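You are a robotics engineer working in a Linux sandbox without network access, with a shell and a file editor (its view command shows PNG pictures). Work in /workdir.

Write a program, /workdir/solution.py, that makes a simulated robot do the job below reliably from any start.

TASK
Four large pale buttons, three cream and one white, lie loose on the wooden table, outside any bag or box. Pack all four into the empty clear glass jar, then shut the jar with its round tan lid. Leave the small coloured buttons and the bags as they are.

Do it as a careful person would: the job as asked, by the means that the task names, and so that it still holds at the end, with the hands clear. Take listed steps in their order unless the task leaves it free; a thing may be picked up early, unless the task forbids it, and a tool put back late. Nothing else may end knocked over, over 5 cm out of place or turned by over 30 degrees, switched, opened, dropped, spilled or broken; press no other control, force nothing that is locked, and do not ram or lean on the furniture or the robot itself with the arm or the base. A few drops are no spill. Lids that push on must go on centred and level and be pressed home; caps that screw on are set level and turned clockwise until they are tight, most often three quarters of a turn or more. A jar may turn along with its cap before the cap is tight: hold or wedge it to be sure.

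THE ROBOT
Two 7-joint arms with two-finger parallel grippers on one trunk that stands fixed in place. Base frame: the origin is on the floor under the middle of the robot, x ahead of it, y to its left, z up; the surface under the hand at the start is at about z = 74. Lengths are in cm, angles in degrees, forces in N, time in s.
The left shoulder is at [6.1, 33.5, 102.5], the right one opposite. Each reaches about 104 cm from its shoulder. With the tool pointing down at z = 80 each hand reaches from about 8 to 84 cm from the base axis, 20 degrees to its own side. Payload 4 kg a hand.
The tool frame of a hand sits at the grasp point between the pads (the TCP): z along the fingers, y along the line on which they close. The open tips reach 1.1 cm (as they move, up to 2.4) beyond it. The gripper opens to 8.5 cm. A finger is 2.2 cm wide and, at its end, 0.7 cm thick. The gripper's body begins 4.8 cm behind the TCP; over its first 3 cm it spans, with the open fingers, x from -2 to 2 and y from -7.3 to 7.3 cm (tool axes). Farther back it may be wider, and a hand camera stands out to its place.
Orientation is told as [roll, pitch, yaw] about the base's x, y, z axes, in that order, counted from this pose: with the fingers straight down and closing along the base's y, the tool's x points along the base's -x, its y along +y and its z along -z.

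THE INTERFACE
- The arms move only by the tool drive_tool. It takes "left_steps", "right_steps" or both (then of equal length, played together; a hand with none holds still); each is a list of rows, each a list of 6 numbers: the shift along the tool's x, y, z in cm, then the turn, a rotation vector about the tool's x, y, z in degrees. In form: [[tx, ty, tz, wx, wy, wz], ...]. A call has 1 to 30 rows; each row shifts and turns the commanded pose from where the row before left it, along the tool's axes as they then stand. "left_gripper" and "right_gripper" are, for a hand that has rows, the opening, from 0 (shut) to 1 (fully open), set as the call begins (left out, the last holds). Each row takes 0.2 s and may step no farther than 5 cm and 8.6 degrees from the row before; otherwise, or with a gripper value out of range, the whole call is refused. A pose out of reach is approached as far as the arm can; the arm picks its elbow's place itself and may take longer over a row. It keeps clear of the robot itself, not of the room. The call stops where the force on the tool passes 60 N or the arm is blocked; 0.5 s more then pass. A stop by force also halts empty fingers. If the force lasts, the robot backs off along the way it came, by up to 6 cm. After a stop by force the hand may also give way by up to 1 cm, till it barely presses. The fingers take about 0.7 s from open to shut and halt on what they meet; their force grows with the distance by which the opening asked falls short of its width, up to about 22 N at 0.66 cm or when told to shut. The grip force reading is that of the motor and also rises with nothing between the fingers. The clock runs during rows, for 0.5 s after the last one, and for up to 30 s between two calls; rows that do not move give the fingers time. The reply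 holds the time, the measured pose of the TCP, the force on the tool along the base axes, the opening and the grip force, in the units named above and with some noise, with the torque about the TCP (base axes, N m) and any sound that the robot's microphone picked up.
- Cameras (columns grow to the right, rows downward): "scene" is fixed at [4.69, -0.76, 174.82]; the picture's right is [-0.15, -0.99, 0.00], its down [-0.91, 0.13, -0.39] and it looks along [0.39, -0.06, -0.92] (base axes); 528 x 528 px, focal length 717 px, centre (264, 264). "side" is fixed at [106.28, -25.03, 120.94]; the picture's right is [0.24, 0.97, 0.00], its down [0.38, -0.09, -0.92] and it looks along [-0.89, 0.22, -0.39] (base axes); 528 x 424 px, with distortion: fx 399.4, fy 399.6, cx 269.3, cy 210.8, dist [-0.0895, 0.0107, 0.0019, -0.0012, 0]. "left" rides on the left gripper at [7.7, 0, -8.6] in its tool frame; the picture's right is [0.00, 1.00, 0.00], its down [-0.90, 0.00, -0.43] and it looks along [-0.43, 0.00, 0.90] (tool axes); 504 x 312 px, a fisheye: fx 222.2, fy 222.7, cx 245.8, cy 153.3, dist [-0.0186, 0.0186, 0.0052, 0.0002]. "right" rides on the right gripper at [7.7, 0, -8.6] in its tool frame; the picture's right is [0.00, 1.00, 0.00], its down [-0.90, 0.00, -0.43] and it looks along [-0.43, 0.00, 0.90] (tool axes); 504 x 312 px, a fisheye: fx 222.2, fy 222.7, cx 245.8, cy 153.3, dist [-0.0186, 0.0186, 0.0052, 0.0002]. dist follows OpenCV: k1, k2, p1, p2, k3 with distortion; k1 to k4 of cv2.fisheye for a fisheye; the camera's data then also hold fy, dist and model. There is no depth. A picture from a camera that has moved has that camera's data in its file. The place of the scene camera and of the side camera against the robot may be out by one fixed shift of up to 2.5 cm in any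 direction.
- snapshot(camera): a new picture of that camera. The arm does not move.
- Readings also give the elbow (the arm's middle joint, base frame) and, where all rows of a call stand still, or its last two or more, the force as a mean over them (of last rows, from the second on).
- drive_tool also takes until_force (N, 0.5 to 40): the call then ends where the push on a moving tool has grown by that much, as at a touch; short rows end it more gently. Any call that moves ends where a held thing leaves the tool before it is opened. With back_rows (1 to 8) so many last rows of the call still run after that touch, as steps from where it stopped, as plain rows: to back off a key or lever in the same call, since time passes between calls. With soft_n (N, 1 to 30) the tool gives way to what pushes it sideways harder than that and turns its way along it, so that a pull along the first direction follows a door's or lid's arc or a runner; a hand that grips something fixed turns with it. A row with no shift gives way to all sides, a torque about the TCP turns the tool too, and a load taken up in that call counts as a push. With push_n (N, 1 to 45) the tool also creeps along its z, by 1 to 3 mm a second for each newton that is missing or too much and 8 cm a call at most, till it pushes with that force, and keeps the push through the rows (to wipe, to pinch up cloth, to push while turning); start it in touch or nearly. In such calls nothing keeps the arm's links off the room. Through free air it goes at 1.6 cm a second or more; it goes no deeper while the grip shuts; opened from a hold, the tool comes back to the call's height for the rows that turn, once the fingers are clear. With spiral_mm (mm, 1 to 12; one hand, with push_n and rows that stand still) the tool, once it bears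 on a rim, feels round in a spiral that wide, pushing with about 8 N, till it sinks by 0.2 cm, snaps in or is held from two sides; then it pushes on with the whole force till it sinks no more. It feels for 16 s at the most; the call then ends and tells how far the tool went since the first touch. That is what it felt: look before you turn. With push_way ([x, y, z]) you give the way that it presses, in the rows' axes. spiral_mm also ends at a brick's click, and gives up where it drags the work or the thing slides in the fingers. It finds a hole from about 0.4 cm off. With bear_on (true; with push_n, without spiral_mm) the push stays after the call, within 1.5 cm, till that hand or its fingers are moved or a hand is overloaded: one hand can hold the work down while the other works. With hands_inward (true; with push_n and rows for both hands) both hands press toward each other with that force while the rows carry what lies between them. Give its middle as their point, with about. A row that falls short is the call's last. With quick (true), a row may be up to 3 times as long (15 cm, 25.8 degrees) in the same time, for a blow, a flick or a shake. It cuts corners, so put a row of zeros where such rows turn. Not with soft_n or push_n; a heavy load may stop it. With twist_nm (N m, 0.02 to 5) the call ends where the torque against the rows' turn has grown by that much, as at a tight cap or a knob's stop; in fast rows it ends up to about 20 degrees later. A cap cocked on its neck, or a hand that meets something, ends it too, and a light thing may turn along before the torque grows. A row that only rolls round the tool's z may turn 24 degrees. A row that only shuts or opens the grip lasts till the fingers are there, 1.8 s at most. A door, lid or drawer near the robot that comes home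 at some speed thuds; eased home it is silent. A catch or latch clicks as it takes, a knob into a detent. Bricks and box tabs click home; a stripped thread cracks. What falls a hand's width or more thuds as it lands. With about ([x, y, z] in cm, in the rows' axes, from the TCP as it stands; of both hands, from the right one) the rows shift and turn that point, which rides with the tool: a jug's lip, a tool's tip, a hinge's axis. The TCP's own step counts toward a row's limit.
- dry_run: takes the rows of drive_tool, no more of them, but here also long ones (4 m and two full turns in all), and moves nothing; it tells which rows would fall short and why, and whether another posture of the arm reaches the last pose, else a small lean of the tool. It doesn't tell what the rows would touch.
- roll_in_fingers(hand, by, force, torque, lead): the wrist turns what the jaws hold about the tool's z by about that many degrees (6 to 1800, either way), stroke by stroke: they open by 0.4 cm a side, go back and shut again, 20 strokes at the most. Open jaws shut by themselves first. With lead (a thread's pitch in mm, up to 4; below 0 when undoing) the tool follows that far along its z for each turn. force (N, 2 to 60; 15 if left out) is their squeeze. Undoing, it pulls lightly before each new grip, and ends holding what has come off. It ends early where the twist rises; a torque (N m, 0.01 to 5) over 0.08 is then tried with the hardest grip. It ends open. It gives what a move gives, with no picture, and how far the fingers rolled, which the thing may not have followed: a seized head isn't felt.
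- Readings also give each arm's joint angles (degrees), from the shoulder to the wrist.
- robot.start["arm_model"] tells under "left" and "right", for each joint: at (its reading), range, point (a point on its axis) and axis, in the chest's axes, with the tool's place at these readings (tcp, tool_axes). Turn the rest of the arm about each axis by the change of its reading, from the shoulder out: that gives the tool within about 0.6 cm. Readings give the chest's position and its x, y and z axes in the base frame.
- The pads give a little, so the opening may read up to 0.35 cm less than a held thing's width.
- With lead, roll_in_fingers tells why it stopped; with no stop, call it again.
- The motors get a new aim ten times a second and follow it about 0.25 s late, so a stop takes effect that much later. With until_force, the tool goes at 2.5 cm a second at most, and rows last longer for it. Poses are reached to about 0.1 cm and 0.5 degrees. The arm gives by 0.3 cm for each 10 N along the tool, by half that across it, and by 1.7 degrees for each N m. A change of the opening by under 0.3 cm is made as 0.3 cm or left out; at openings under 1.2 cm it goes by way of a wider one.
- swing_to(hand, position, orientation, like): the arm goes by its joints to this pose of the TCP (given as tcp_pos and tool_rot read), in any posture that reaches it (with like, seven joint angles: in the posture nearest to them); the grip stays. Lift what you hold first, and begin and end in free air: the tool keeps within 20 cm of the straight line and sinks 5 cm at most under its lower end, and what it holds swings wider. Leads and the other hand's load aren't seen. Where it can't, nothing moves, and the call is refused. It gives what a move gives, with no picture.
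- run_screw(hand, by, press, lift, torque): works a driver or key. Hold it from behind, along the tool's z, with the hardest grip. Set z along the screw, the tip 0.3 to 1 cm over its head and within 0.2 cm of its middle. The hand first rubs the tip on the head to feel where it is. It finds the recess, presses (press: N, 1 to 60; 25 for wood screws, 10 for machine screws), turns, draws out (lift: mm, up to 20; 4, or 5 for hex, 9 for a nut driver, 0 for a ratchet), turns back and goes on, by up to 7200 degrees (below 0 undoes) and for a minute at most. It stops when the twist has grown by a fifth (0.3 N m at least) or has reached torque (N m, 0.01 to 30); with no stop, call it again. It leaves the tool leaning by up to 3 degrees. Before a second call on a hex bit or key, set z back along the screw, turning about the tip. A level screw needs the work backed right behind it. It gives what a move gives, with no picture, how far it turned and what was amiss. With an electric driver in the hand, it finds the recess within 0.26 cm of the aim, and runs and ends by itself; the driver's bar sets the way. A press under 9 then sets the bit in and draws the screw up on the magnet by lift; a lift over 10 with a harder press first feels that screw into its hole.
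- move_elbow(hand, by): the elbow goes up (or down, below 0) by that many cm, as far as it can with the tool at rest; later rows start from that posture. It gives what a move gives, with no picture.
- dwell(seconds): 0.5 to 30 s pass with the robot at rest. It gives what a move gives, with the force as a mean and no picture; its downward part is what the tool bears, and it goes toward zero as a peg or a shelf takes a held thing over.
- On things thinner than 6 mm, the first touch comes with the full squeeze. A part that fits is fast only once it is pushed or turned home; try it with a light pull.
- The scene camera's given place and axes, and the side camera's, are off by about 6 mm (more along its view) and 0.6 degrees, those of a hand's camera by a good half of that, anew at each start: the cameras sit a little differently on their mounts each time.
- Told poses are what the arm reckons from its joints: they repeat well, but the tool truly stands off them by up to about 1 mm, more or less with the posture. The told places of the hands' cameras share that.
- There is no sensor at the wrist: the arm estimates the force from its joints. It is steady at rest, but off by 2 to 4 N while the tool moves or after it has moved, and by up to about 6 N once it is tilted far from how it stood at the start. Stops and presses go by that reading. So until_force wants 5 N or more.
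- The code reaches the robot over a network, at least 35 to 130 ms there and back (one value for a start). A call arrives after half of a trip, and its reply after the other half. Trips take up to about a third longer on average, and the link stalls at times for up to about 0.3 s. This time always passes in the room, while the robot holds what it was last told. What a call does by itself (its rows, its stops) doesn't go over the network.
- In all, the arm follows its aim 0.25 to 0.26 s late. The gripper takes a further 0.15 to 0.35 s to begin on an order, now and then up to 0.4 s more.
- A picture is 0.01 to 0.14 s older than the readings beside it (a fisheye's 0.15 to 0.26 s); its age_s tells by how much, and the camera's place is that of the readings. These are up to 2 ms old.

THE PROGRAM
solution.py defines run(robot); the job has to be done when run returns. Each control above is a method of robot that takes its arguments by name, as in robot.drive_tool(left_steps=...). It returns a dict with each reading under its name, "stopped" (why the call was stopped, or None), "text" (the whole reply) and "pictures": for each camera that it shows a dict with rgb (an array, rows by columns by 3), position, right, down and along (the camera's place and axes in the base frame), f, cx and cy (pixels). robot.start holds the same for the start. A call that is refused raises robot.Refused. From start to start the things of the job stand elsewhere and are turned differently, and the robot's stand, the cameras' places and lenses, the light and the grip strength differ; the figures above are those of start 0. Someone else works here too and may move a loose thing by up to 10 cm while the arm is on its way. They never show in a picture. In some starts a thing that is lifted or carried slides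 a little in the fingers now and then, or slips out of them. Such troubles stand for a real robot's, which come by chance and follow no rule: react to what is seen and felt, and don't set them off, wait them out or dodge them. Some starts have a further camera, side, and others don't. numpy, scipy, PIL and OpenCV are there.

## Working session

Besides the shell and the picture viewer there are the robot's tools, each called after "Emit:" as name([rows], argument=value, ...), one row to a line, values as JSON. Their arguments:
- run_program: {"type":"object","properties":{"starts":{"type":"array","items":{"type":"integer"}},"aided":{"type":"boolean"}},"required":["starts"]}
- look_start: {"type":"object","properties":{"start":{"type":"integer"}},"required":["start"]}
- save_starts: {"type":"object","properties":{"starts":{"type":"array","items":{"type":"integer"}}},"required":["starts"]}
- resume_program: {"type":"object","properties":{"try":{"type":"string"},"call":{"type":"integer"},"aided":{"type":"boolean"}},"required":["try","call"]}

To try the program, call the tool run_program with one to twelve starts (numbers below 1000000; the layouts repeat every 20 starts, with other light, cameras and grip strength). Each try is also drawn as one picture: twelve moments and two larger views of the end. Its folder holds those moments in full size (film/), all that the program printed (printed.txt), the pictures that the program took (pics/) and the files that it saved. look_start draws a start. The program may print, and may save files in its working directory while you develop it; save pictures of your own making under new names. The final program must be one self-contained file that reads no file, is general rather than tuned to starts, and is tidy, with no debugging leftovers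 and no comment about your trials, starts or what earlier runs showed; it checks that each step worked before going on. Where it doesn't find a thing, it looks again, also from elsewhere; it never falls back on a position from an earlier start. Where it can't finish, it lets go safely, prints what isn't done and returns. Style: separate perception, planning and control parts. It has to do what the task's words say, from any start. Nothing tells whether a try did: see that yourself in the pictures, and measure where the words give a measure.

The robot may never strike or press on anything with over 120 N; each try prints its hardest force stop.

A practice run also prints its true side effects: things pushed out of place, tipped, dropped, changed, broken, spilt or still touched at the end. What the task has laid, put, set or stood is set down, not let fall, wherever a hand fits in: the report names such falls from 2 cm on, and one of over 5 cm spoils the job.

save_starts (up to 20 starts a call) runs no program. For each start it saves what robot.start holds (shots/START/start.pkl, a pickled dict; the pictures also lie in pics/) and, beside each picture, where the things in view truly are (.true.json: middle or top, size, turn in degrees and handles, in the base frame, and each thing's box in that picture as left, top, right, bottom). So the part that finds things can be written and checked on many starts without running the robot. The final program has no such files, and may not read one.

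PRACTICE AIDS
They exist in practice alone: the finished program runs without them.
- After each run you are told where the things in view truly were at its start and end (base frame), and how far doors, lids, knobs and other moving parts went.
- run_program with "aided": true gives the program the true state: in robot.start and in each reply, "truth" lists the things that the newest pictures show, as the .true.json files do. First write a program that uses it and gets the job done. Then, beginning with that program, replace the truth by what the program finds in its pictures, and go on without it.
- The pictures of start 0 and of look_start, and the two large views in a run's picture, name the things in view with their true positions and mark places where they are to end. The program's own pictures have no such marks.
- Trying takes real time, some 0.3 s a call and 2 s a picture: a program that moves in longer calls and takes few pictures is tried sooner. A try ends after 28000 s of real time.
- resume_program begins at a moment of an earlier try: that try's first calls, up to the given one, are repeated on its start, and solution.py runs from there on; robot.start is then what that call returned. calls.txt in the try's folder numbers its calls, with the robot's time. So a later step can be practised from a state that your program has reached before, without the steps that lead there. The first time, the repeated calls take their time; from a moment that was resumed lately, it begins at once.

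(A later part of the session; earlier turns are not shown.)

View /workdir/v/m.png

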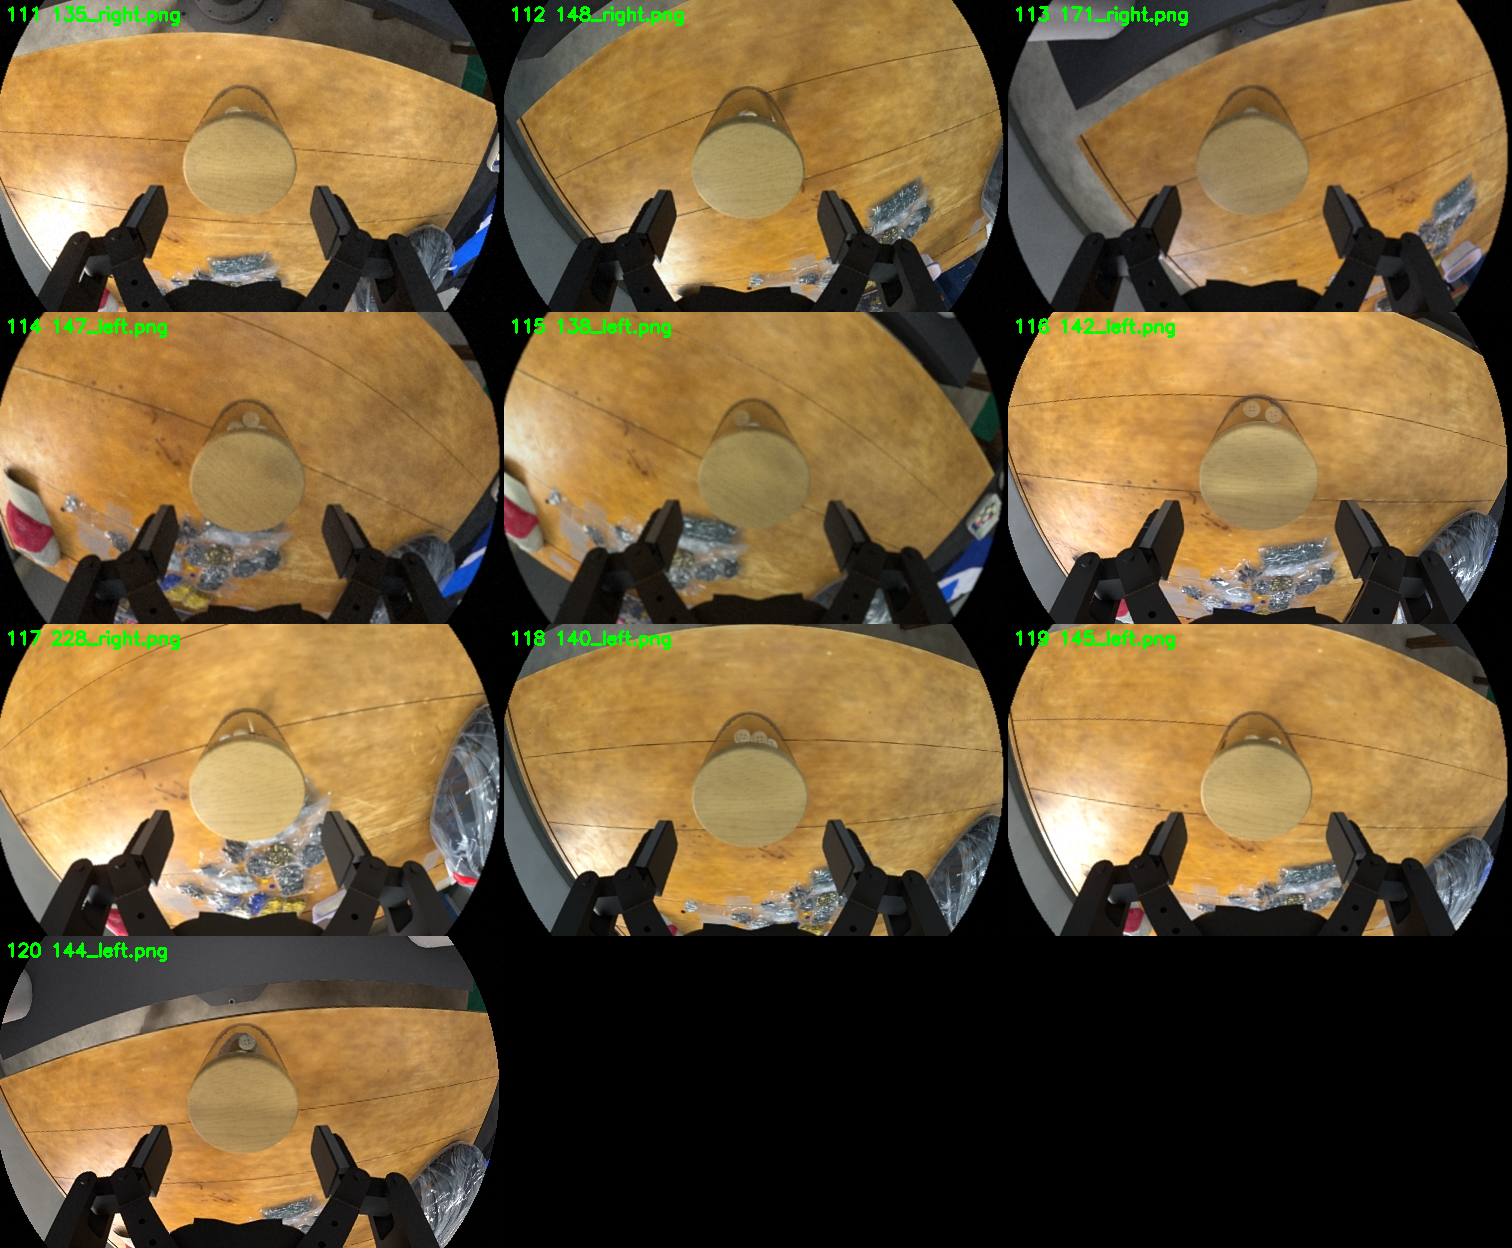

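View /workdir/runs/028_start117/film.png

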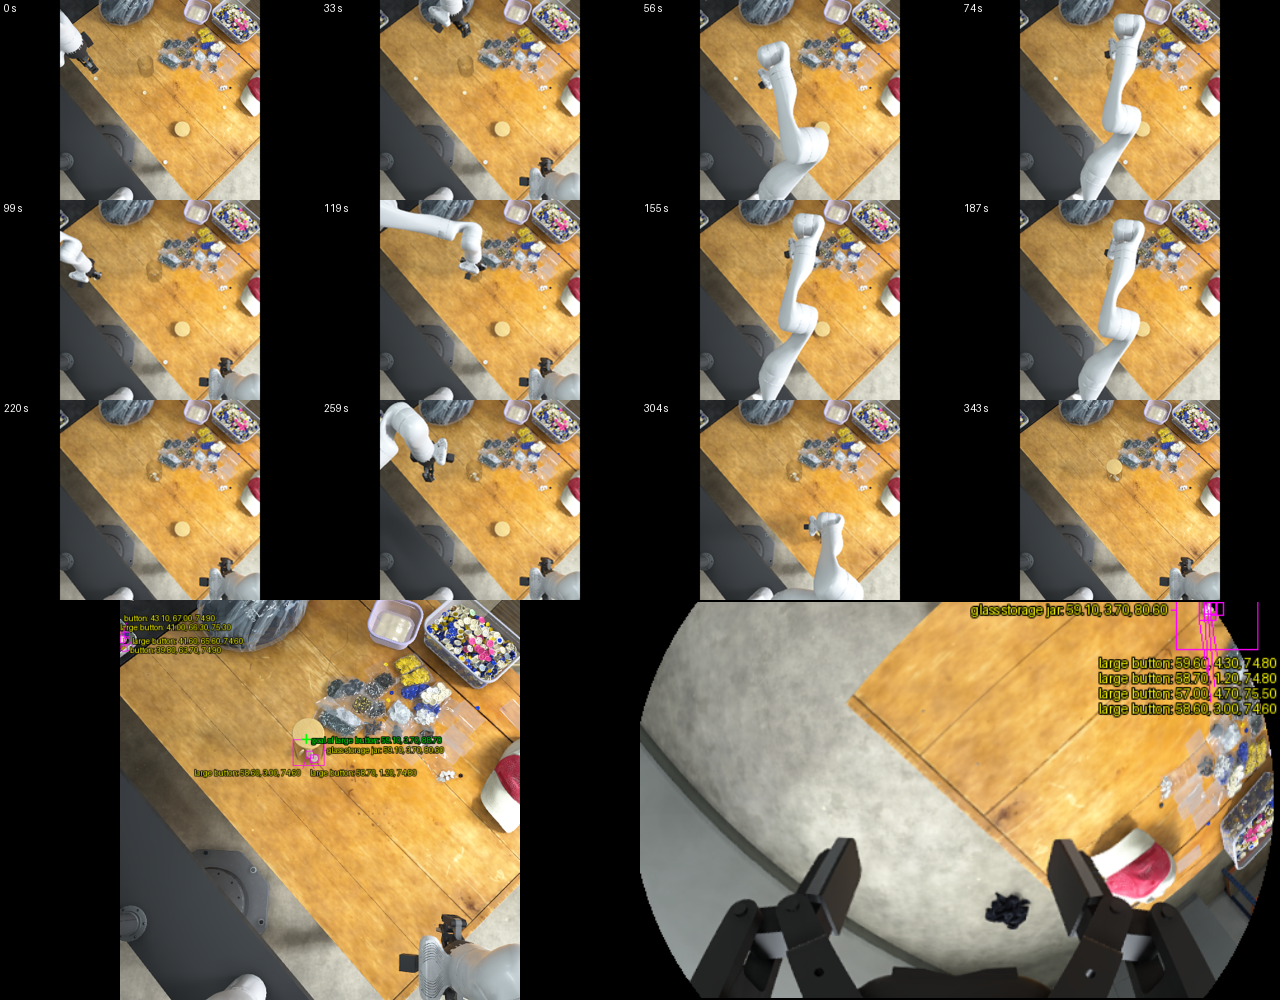

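```bash
cd /workdir && sed -n 1,520p solution.py
```

```text
"""Pack the four loose pale buttons into the glass jar and press its lid home.

Lengths are in cm, angles in degrees and forces in N, in the robot's base frame.
"""
from collections import namedtuple
from contextlib import suppress

import cv2
import numpy as np
from scipy.ndimage import gaussian_filter1d, map_coordinates, maximum_filter
from scipy.spatial.transform import Rotation

TABLE_Z = 74.0
WORKSPACE = np.array([[12.0, -66.0], [100.0, 58.0]])
BUTTON_COUNT = 4
BUTTON_RADIUS, BUTTON_HEIGHT = 1.03, 0.4
JAR_RADIUS, JAR_HEIGHT = 4.0, 13.1
LID_RADIUS, PLUG_RADIUS, LID_HEIGHT, LID_FLANGE = 3.95, 3.65, 2.0, 1.25
BUTTON_Z = TABLE_Z + BUTTON_HEIGHT / 2
RIM_Z = TABLE_Z + JAR_HEIGHT
LID_Z = TABLE_Z + LID_HEIGHT
SHUT_Z = RIM_Z + LID_FLANGE

FULL_OPENING = 8.53
PAD_WIDTH, PAD_THICKNESS, PAD_INSET = 2.1, 0.75, 0.1


def tip_reach(opening):
    """How far the fingertips reach beyond the TCP."""
    return float(np.interp(opening, [0, 2.0, 3.3, 6.0, 8.0, FULL_OPENING], [2.38, 2.38, 2.3, 1.9, 1.3, 1.1]))


# ---------------------------------------------------------------- perception

Circle = namedtuple('Circle', 'centre radius support')
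Edge = namedtuple('Edge', 'weights least')  # what the inside has more of in red, green and blue; least contrast

BUTTON_EDGE = Edge((0.0, 0.0, 1.0), 0.15)
LID_EDGE = Edge((0.0, 0.2, 1.0), 0.08)
RIM_EDGE = Edge((-0.6, -0.4, 0.0), 0.03)
PAD_EDGE = Edge((-0.6, -0.4, 0.0), 0.15)
ANY_EDGE = Edge(None, 0.08)


def directions(count):
    angles = np.arange(count) * 2 * np.pi / count
    return np.stack([np.cos(angles), np.sin(angles)], axis=1)


def grid(low, high, cell):
    return np.stack(np.meshgrid(*(np.arange(a, b + cell / 2, cell) for a, b in zip(low, high)), indexing='ij'), axis=-1)


def lattice(*ranges):
    return np.stack(np.meshgrid(*ranges, indexing='ij'), axis=-1).reshape(-1, len(ranges))


def at_height(xy, z):
    xy = np.asarray(xy, float)
    return np.concatenate([xy, np.broadcast_to(z, xy.shape[:-1])[..., None]], axis=-1)


def distance(a, b):
    return float(np.linalg.norm(np.asarray(a)[:2] - np.asarray(b)[:2]))


class View:
    """A picture, as logarithms of its colours, with the model of its camera."""

    def __init__(self, picture):
        self.picture = picture
        self.image = np.log(np.asarray(picture['rgb'], np.float32) + 12)
        self.position = np.array(picture['position'], float)
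        self.axes = np.array([picture['right'], picture['down'], picture['along']], float)

    def project(self, points):
        """Columns and rows of the points; NaN for those that the picture cannot show."""
        lens = self.picture
        x, y, z = np.moveaxis((points - self.position) @ self.axes.T, -1, 0)
        off_axis = np.arctan2(np.hypot(x, y), z)
        if lens.get('model') == 'fisheye':
            bent = off_axis * np.polyval(np.r_[lens['dist'][::-1], 1.0], off_axis ** 2)
            scale = bent / np.maximum(np.hypot(x, y), 1e-9)
            x, y, shown = x * scale, y * scale, off_axis < 1.08
        else:
            x, y, shown = x / np.maximum(z, 1e-6), y / np.maximum(z, 1e-6), off_axis < 0.8
            if lens.get('dist') is not None:
                k1, k2, p1, p2, k3 = lens['dist']
                r2 = x * x + y * y
                scale = 1 + r2 * (k1 + r2 * (k2 + r2 * k3))
                x, y = (x * scale + 2 * p1 * x * y + p2 * (r2 + 2 * x * x),
                        y * scale + p1 * (r2 + 2 * y * y) + 2 * p2 * x * y)
        pixels = np.stack([lens['f'] * x + lens['cx'], lens.get('fy', lens['f']) * y + lens['cy']], axis=-1)
        return np.where(shown[..., None], pixels, np.nan)

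    def sample(self, points):
        """The log colours at a two-dimensional array of points; NaN where out of sight."""
        pixels = np.nan_to_num(self.project(points), nan=-9.0).astype(np.float32)
        return cv2.remap(self.image, pixels, None, cv2.INTER_LINEAR,
                         borderMode=cv2.BORDER_CONSTANT, borderValue=(np.nan,) * 3)

    def on_level(self, point, z):
        """Where the line of sight to this point is at height z."""
        return self.position + (point - self.position) * (z - self.position[2]) / (point[2] - self.position[2])

    def pixel_size(self, point):
        return float(np.linalg.norm(point - self.position)) / self.picture['f']


class Plan:
    """A rectangle of a level plane as one camera sees it, drawn as from straight above."""

    def __init__(self, view, low, high, z, cell):
        self.view, self.z, self.cell = view, z, cell
        self.points = grid(low, high, cell)
        self.colours = view.sample(at_height(self.points, z))

    def shifted(self, layer, offset):
        """The layer's value at this offset from every cell."""
        shift = np.float32([[1, 0, offset[1] / self.cell], [0, 1, offset[0] / self.cell]])
        return cv2.warpAffine(layer, shift, layer.shape[1::-1], flags=cv2.INTER_LINEAR | cv2.WARP_INVERSE_MAP,
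                              borderMode=cv2.BORDER_CONSTANT, borderValue=(np.nan,) * 3)

    def ring(self, layer, radius, count):
        return np.stack([self.shifted(layer, radius * way) for way in directions(count)])

    def outline(self, weights, radius, gap, count):
        """For every cell as a circle's middle and every direction: inside less outside."""
        layer = self.colours @ np.float32(weights)
        return self.ring(layer, radius - gap, count) - self.ring(layer, radius + gap, count)


def peaks(score, points, spacing, least):
    """The local maxima of a map as (score, place), the best first."""
    score = np.nan_to_num(score, nan=-9.0)
    rows, columns = np.nonzero((score == maximum_filter(score, spacing)) & (score > least))
    return sorted(((float(score[i, j]), points[i, j]) for i, j in zip(rows, columns)), key=lambda peak: -peak[0])


def edge_step(view, points, normals, terms, spreads, edge, pixels):
    """One robust step of fitting an outline to the edges within so many pixels of its points.

    terms tell how far each unknown moves each point along its normal. Returns the change of
    the unknowns and the share of the points that then lie on an edge.
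    """
    pixel = view.pixel_size(points.mean(axis=0))
    steps = np.arange(-pixels - 3, pixels + 3.1, 0.25)
    profile = np.exp(view.sample(points[:, None] + pixel * steps[None, :, None] * normals[:, None]))
    fall = -12 * gaussian_filter1d(profile, 3.5, axis=1, order=1) / profile.mean(axis=(1, 2))[:, None, None]
    fall = np.nan_to_num(np.linalg.norm(fall, axis=2) if edge.weights is None else fall @ np.asarray(edge.weights))
    best = (fall * np.exp(-0.5 * (steps / pixels) ** 2)).argmax(axis=1)
    offsets, strength = pixel * steps[best], fall[np.arange(len(best)), best]
    trust = np.clip(strength / edge.least - 0.5, 0, 1)
    change, stiffness = np.zeros(len(spreads)), np.diag((pixel / np.asarray(spreads)) ** 2)
    for scale in (pixels, 1.5, 0.9, 0.7):
        weight = trust / (1 + ((offsets - terms @ change) / (scale * pixel)) ** 2) ** 2
        change = np.linalg.solve(terms.T * weight @ terms + stiffness, terms.T @ (weight * offsets))
    return change, float(np.mean((np.abs(offsets - terms @ change) < pixel) & (strength > edge.least)))


def fit_circle(view, xy, z, radius, edge):
    """Fit a level circle to the edge that runs near the given one."""
    ways = directions(72)
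    state = np.r_[xy[:2], radius]
    for pixels in (4, 2.5, 2):
        points = at_height(state[:2] + state[2] * ways, z)
        change, support = edge_step(view, points, at_height(ways, 0.0), np.c_[ways, np.ones(len(ways))],
                                    (1, 1, 1), edge, pixels)
        state = state + change
    return Circle(state[:2], state[2], support)


def outline_normals(view, points, tangents):
    """Unit vectors square to the outline and to the line of sight."""
    normals = np.cross(tangents, points - view.position)
    return normals / np.linalg.norm(normals, axis=-1, keepdims=True)


def fit_rigid(view, points, tangents, pivot, spreads, edge, reaches):
    """The shift, and the turn about the pivot, that lay an outline on the picture's edges."""
    shift, turn = np.zeros(3), Rotation.identity()
    for pixels in reaches:
        levers = turn.apply(points - pivot)
        moved = pivot + shift + levers
        normals = outline_normals(view, moved, turn.apply(tangents))
        change, support = edge_step(view, moved, normals, np.c_[normals, np.cross(levers, normals)],
                                    spreads, edge, pixels)
        shift, turn = shift + change[:3], Rotation.from_rotvec(change[3:]) * turn
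    return shift, turn, support


def best_shift(view, points, tangents, shifts, edge):
    """Which of these shifts lays an outline nearest to the picture's edges."""
    tried = shifts[:, None] + points
    across = 3 * view.pixel_size(points.mean(axis=0)) * outline_normals(view, tried, tangents)
    contrast = (view.sample(tried - across) - view.sample(tried + across)) @ np.float32(edge.weights)
    return shifts[np.nan_to_num(np.tanh(contrast / 0.8)).sum(axis=1).argmax()]


def pad_outline(opening):
    """Points and tangents, in the tool's axes, of the finger pads' outline as the hand camera sees it."""
    half, tip, side = opening / 2, tip_reach(opening) - PAD_INSET, PAD_WIDTH / 2
    corners = np.array([[side, half + PAD_THICKNESS, tip - 0.7], [side, half + PAD_THICKNESS, tip],
                        [side, half, tip], [-side, half, tip], [-side, half, tip - 2.8]])
    points, tangents = [], []
    for first, last, count in zip(corners, corners[1:], (4, 8, 12, 14)):
        points += [first + share * (last - first) for share in np.linspace(0.2, 0.8, count)]
        tangents += [first - last] * count
    mirror = np.array([1, -1, 1])
    return np.vstack([points, points * mirror]), np.vstack([tangents, tangents * -mirror])


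class HandCamera:
    """A hand's camera: its mount in the tool's axes, first as told, then as the fingers show it."""

    def __init__(self, picture, tcp, axes):
        told = View(picture)
        self.place, self.axes = (told.position - tcp) @ axes, told.axes @ axes
        self.calibrated = False

    def view(self, picture, tcp, axes):
        view = View(picture)
        view.position, view.axes = tcp + axes @ self.place, self.axes @ axes.T
        return view

    def calibrate(self, pictures, opening):
        """Fit the mount to pictures of the same fingers before different grounds."""
        blend = {**pictures[0], 'rgb': np.mean([picture['rgb'] for picture in pictures], axis=0)}
        view, (points, tangents) = self.view(blend, np.zeros(3), np.eye(3)), pad_outline(opening)
        view.position -= best_shift(view, points, tangents, lattice(*[np.arange(-1.92, 1.93, 0.16)] * 3), PAD_EDGE)
        shift, turn, support = fit_rigid(view, points, tangents, view.position,
                                         (0.8, 0.8, 0.8, 0.006, 1e-5, 0.006), PAD_EDGE, (6, 4, 3, 2, 2))
        if support > 0.7:
            self.place, self.axes = view.position - turn.inv().apply(shift), self.axes @ turn.as_matrix()
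            self.calibrated = True


LidPose = namedtuple('LidPose', 'top axis support upturned')


def lid_outline(view, top, turn, upturned):
    """Points, from the top's middle, and tangents of a lid's top edge and of what shows of its flange's lower edge."""
    ways, axis = turn.apply(at_height(directions(90), 0.0)), turn.apply([0, 0, 1])
    if upturned:
        return PLUG_RADIUS * ways, np.cross(axis, ways)
    facing = ways[ways @ (view.position - top) > LID_RADIUS + 1.0]
    points = np.vstack([LID_RADIUS * ways, LID_RADIUS * facing - LID_FLANGE * axis])
    return points, np.cross(axis, np.vstack([ways, facing]))


def lid_scores(view, tops, points, tangents):
    """For each place of the top: how much of the outline lies on edges that have the lid's own hue inside them."""
    def hue(where):
        return view.sample(where) @ np.float32([-1, 0, 1])

    middle, tried = tops.mean(axis=0), tops[:, None] + points
    across = 1.5 * view.pixel_size(middle) * outline_normals(view, tried, tangents)
    contrast = np.linalg.norm(view.sample(tried + across) - view.sample(tried - across), axis=2)
    own = np.median(np.nan_to_num(hue(middle + 0.4 * points[None])))
    alike = np.exp(-0.5 * ((hue(tops[:, None] + 0.93 * points) - own) / 0.3) ** 2)
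    return (np.nan_to_num(np.tanh(contrast / 0.25) * alike) - 0.25).sum(axis=1)


def fit_lid(view, top, shifts, tilts, upturned=False):
    """The lid's pose near a level one with its top at this point; it may be shifted and tilted as listed."""
    best = (-np.inf, None, None)
    for tilt in tilts:
        turn = Rotation.from_rotvec(tilt, degrees=True)
        scores = lid_scores(view, top + shifts, *lid_outline(view, top, turn, upturned)) - 0.2 * np.linalg.norm(tilt)
        if scores.max() > best[0]:
            best = (scores.max(), top + shifts[scores.argmax()], turn)
    _, middle, turn = best
    points, tangents = lid_outline(view, middle, turn, upturned)
    shift, more, support = fit_rigid(view, middle + points, tangents, middle,
                                     (0.5, 0.5, 0.5, 0.007, 0.007, 1e-5), ANY_EDGE, (3, 2, 2))
    return LidPose(middle + shift, (more * turn).apply([0, 0, 1]), support, upturned)


def fit_held_lid(view, tcp, axes):
    """The pose of the lid in the fingers, where it may have slid or swung between the pads."""
    shifts = lattice(np.arange(-1.2, 1.21, 0.1), [0.0], np.arange(-0.9, 1.81, 0.15)) @ axes.T
    return fit_lid(view, tcp, shifts, np.arange(-28, 29, 4)[:, None] * axes[:, 1])


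def fit_offered_lid(view, gap):
    """The pose of a lid held out this far before a hand, in axes in which the fingers point down from the origin."""
    shifts = lattice(np.arange(-0.6, 0.61, 0.15), np.arange(-1.2, 1.21, 0.15), np.arange(-0.6, 1.21, 0.3))
    return fit_lid(view, np.array([0, 0, -gap]), shifts, np.arange(-15, 16, 5)[:, None] * np.array([1.0, 0, 0]))


def square(xy, half):
    return np.asarray(xy)[:2] - half, np.asarray(xy)[:2] + half


def woodiness(colours, paler=0.0):
    """Near 1 for the table's orange, or a tan so much paler; near 0 for grey, white, dark and coloured things."""
    red, green, blue = np.moveaxis(colours - np.float32([0, 0, paler]), -1, 0)
    return np.nan_to_num(np.clip((red - blue - 0.35) / 0.2, 0, 1) * np.clip((green - blue - 0.15) / 0.15, 0, 1)
                         * (red > green - 0.03) * (red > 4.3))


def jar_outline(view, places):
    """For each place, points on the silhouette of a jar standing there, and their outward directions."""
    away = places - view.position[:2]
    bearing = np.arctan2(away[:, 1], away[:, 0])[:, None]
    flank = np.arccos(np.maximum(-JAR_RADIUS / (np.linalg.norm(away, axis=1) + 1e-6), -1))[:, None]
    arc, heights = np.linspace(-0.9, 0.9, 10), np.linspace(TABLE_Z + 1, RIM_Z - 1, 7)
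    angles = bearing + np.hstack([flank * arc, np.pi + (np.pi - flank) * arc,
                                  np.repeat(flank, len(heights), axis=1), np.repeat(-flank, len(heights), axis=1)])
    z = np.r_[[RIM_Z] * len(arc), [TABLE_Z] * len(arc), heights, heights]
    rim_only = flank > 2.3  # from nearly overhead, the rim is all of the silhouette
    angles = np.where(rim_only, np.linspace(0, 2 * np.pi, len(z), endpoint=False), angles)
    z = np.where(rim_only, RIM_Z, z)
    ways = np.stack([np.cos(angles), np.sin(angles)], axis=-1)
    return at_height(places[:, None] + JAR_RADIUS * ways, z), at_height(ways, 0.0)


def jar_evidence(view, places):
    """How much of the silhouette at each place shows as glass does: the same wood, a little darker."""
    scores = []
    for part in np.array_split(places, len(places) // 4000 + 1):
        points, ways = jar_outline(view, part)
        gap = 1.3 * np.linalg.norm(points - view.position, axis=2, keepdims=True) / view.picture['f']
        inside, outside = view.sample(points - gap * ways), view.sample(points + gap * ways)
        darker = np.nan_to_num(outside - inside)
        shade = darker[..., :2].mean(axis=2)
        plain = (np.abs(darker[..., 2] - shade) < 0.3) & (np.abs(shade) < 0.5)
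        scores.append((np.tanh(shade / 0.06) * plain * woodiness(outside)).mean(axis=1))
    return np.concatenate(scores)


def find_jar(views, low, high, cell=0.4):
    """Likely places of the jar as (score, place), the best first."""
    places = grid(low, high, cell)
    scores = np.sort([jar_evidence(view, places.reshape(-1, 2)) for view in views], axis=0)
    return peaks(scores[-3:].mean(axis=0).reshape(places.shape[:2]), places, int(3 / cell), 0.25)


def jar_shows(view, xy):
    """Whether this view shows the jar at this place."""
    return jar_evidence(view, grid(*square(xy, 0.5), 0.1).reshape(-1, 2)).max() > 0.4


def fit_rim(view, xy):
    """The middle of the jar's rim, seen from about straight above this place; None if it is not there."""
    for score, place in find_jar([view], *square(xy, 3.5), cell=0.1)[:1]:
        rim = fit_circle(view, place, RIM_Z, JAR_RADIUS, RIM_EDGE)
        error = abs(rim.radius - JAR_RADIUS)
        if score > 0.4 and rim.support > 0.5 and error < 0.15 or rim.support > 0.8 and error < 0.35:
            return rim.centre
    return None


def lid_evidence(plan):
    """How much each cell looks like the lid's middle: an even tan disc with an edge all round."""
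    edge = np.nan_to_num(np.tanh(plan.outline(LID_EDGE.weights, LID_RADIUS, 0.45, 24) / 0.2)).mean(axis=0)
    face = plan.ring(plan.colours, 2.6, 12)
    red, green, blue = np.moveaxis(face.mean(axis=0), -1, 0)
    tan = (red - blue > 0.25) & (red > green - 0.02) & (red - green < 0.35)
    return edge * tan * np.nan_to_num(np.clip(2 - face.std(axis=0).max(axis=-1) / 0.12, 0, 1))


def find_lid(views, low, high, z=LID_Z, least=0.5):
    """Likely places of the lid as (score, place), the best first."""
    plans = [Plan(view, low, high, z, 0.25) for view in views]
    scores = np.sort([lid_evidence(plan) for plan in plans], axis=0)
    return peaks(scores[-2:].mean(axis=0), plans[0].points, 13, least)


def spot_lid(view, xy, reach, z, sides=(False, True)):
    """The pose of a lid that lies within reach of this place with its top at about z; None if there is none."""
    steps = np.arange(-0.6, 0.61, 0.1)
    shifts = lattice(steps, steps, np.arange(-0.6, 0.61, 0.3))
    for score, place in find_lid([view], *square(xy, reach + LID_RADIUS + 1), z, 0.3):
        expected = distance(place, xy) < 1.5
        if expected or score > 0.5:
            fits = [fit_lid(view, at_height(place, z), shifts, np.zeros((1, 3)), upturned) for upturned in sides]
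            fits = [lid for lid in fits if lid.support > (0.6 if expected else 0.72) and abs(lid.top[2] - z) < 1.3]
            if fits:
                return max(fits, key=lambda lid: lid.support - abs(lid.top[2] - z))
    return None


def lid_is_upturned(view, top):
    """Whether a close view shows the grey seal, which runs round the plug, just outside the near edge of the top."""
    ways, toward = directions(72), view.position[:2] - top[:2]
    ways = ways[ways @ toward >= 0.6 * np.linalg.norm(toward)]
    colours = view.sample(at_height(top[:2] + ways[:, None] * np.arange(3.0, 5.0, 0.03)[:, None], top[2]))
    grey = gaussian_filter1d(colours[..., 2] - colours[..., 0], 1.5, axis=1)
    ridge = grey[:, 8:-8] - np.maximum(grey[:, :-16], grey[:, 16:])
    return bool(np.median(np.nan_to_num(ridge).max(axis=1)) > 0.13)


def pale_discs(view, low, high, z):
    """Pale round things of a large button's size as (contrast, circle), the clearest first."""
    plan = Plan(view, low, high, z, 0.2)
    blue = cv2.GaussianBlur(plan.colours[..., 2], (5, 5), 0.8)
    contrast = np.sort(np.nan_to_num(plan.ring(blue, 0.62, 12) - plan.ring(blue, 1.55, 12)), axis=0)
    discs = []
    for score, xy in peaks(contrast[1:4].mean(axis=0), plan.points, 9, 0.15)[:60]:
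        circle = fit_circle(view, xy, z, BUTTON_RADIUS, BUTTON_EDGE)
        red, _, blue = np.median(view.sample(at_height(circle.centre + 0.6 * directions(24), z)[None])[0], axis=0)
        if 0.9 < circle.radius / BUTTON_RADIUS < 1.14 and circle.support > 0.8 and -0.2 < red - blue < 0.5:
            discs.append((score, circle))
    return discs


def find_buttons(view, low, high, z=BUTTON_Z):
    """Large pale buttons at about this height, as (score, circle); those on bare wood score best."""
    found = []
    for contrast, circle in pale_discs(view, low, high, z):
        around = circle.centre + np.array([1.7, 2.5])[:, None, None] * directions(24)
        wood = woodiness(view.sample(at_height(around, z)), 0.12).mean()
        found.append((contrast * circle.support ** 4 * (0.35 + 0.65 * wood ** 2), circle))
    return found


def pale_specks(view, low, high, least=0.17):
    """Small pale things of any shape, such as a button that stands on its edge, as (contrast, place)."""
    plan = Plan(view, low, high, TABLE_Z + BUTTON_RADIUS, 0.2)
    pale = cv2.GaussianBlur(plan.colours[..., 2] - plan.colours[..., 0], (9, 9), 2.0)
    return peaks(pale - np.sort(plan.ring(pale, 2.0, 12), axis=0)[8], plan.points, 11, least)


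def button_middle(view, circle, z):
    """Where the button is that shows as this circle at height z: higher or lower if its size clearly says so."""
    depth = view.position[2] - z
    height = view.position[2] - depth * BUTTON_RADIUS / circle.radius
    if abs(height - z) < 0.1 + 0.04 * depth:
        height = z
    return view.on_level(at_height(circle.centre, z), height if height > BUTTON_Z + 0.5 else BUTTON_Z)


def near_any(xy, places, within):
    return any(distance(xy, place) < within for place in places)


def merge_sightings(sightings, least):
    """Add up the scores of sightings at one place; each place is that of its clearest sighting."""
    merged = []
    for score, xy in sorted(sightings, key=lambda sighting: -sighting[0]):
        same = next((entry for entry in merged if distance(entry[1], xy) < 1.4), None)
        if same is None:
            merged.append([score, xy])
        else:
            same[0] += score
    return sorted((entry for entry in merged if entry[0] > least), key=lambda entry: -entry[0])


def buttons_in_jar(view, jar):
    """How many buttons surely lie in the jar; some may hide others."""
    discs = pale_discs(view, *square(jar, JAR_RADIUS + 1.5), BUTTON_Z + 0.5)
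    inside = [(score, circle.centre) for score, circle in discs if distance(circle.centre, jar) < JAR_RADIUS - 0.9]
    return len(merge_sightings(inside, 0.25))


def pale_area(view, jar):
    """The area of the jar's floor, in square cm, that something pale covers."""
    plan = Plan(view, *square(jar, JAR_RADIUS), BUTTON_Z + 0.5, 0.1)
    floor = np.linalg.norm(plan.points - jar, axis=-1) < JAR_RADIUS - 0.3
    return float(np.sum(floor & (plan.colours[..., 0] - plan.colours[..., 2] < 0.45)) * plan.cell ** 2)


class WoodMap:
    """Where bare table has been seen; everywhere else something may be in the way."""

    CELL = 0.5

    def __init__(self):
        self.points = grid(*WORKSPACE, self.CELL)
        self.wood = np.zeros(self.points.shape[:2])
        self.busy = 1 - self.wood

    def add(self, views, loose):
        """Note the wood in these views, and under these loose things."""
        for view in views:
            self.wood = np.maximum(self.wood, woodiness(view.sample(at_height(self.points, TABLE_Z))))
        for thing in loose:
            self.wood[np.linalg.norm(self.points - thing.xy, axis=-1) < thing.radius + 0.8] = 1.0
        self.busy = cv2.GaussianBlur(1 - self.wood, (0, 0), 1.2 / self.CELL)

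    def clutter(self, points):
        """The share of these points that are not over bare table."""
        cells = (points[:, :2] - WORKSPACE[0]) / self.CELL
        return float(map_coordinates(self.busy, cells.T, order=1, cval=1.0).mean())

    def was_bare(self, xy):
        return self.clutter(xy + 1.5 * directions(8)) < 0.1


# ------------------------------------------------------------------ planning

Pose = namedtuple('Pose', 'position yaw lean')  # lean: the tool's turn about the line on which the fingers close
Choice = namedtuple('Choice', 'cost pose')
Cylinder = namedtuple('Cylinder', 'xy radius top')

HOVER_Z = RIM_Z + 5.6  # the hand and what it holds pass over the jar
SURVEY_Z = TABLE_Z + 34.0
PINCH_OPENING = 3.4
PINCH_CLEARANCE = 0.14  # the fingertips sink by about half of this as they close
RELEASE_OPENING = 2.6
RELEASE_DEPTH = 3.6  # of the fingertips under the rim; any deeper, the knuckles would meet it
UPTURNED_DEPTH = 0.55  # how much deeper the fingers go to reach the flange of an upturned lid
OVERLOOKED = np.array([6.0, 0.0, 5.6])  # where, in the tool's axes, the hand camera sees a rim best
BLOCKED = 100.0
LEANS = (0, -4, 4, -8, 8, -12, 12, -16, 16, -20, 20, -24, 24, -28, 28, -32, 32)
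SURVEYS = (((30, 15, 25), (45, 15, 25), (60, 15, 25)),  # x, distance to the arm's side, yaw from the bearing
           ((32, 38, 100), (50, 38, 100), (67, 36, 100), (68, 17, 100)),
           ((24, 8, 170), (42, 8, 170), (60, 8, 170), (62, 30, 170), (36, 30, 170)))


def tool_axes(yaw, lean=0.0, roll=0.0):
    return Rotation.from_euler('xyz', [roll, lean, yaw], degrees=True).as_matrix() * [-1, 1, -1]


def turn_between(axes, other):
    """The rotation vector, in the first axes, that turns them into the others."""
    return Rotation.from_matrix(axes.T @ other).as_rotvec(degrees=True)
```

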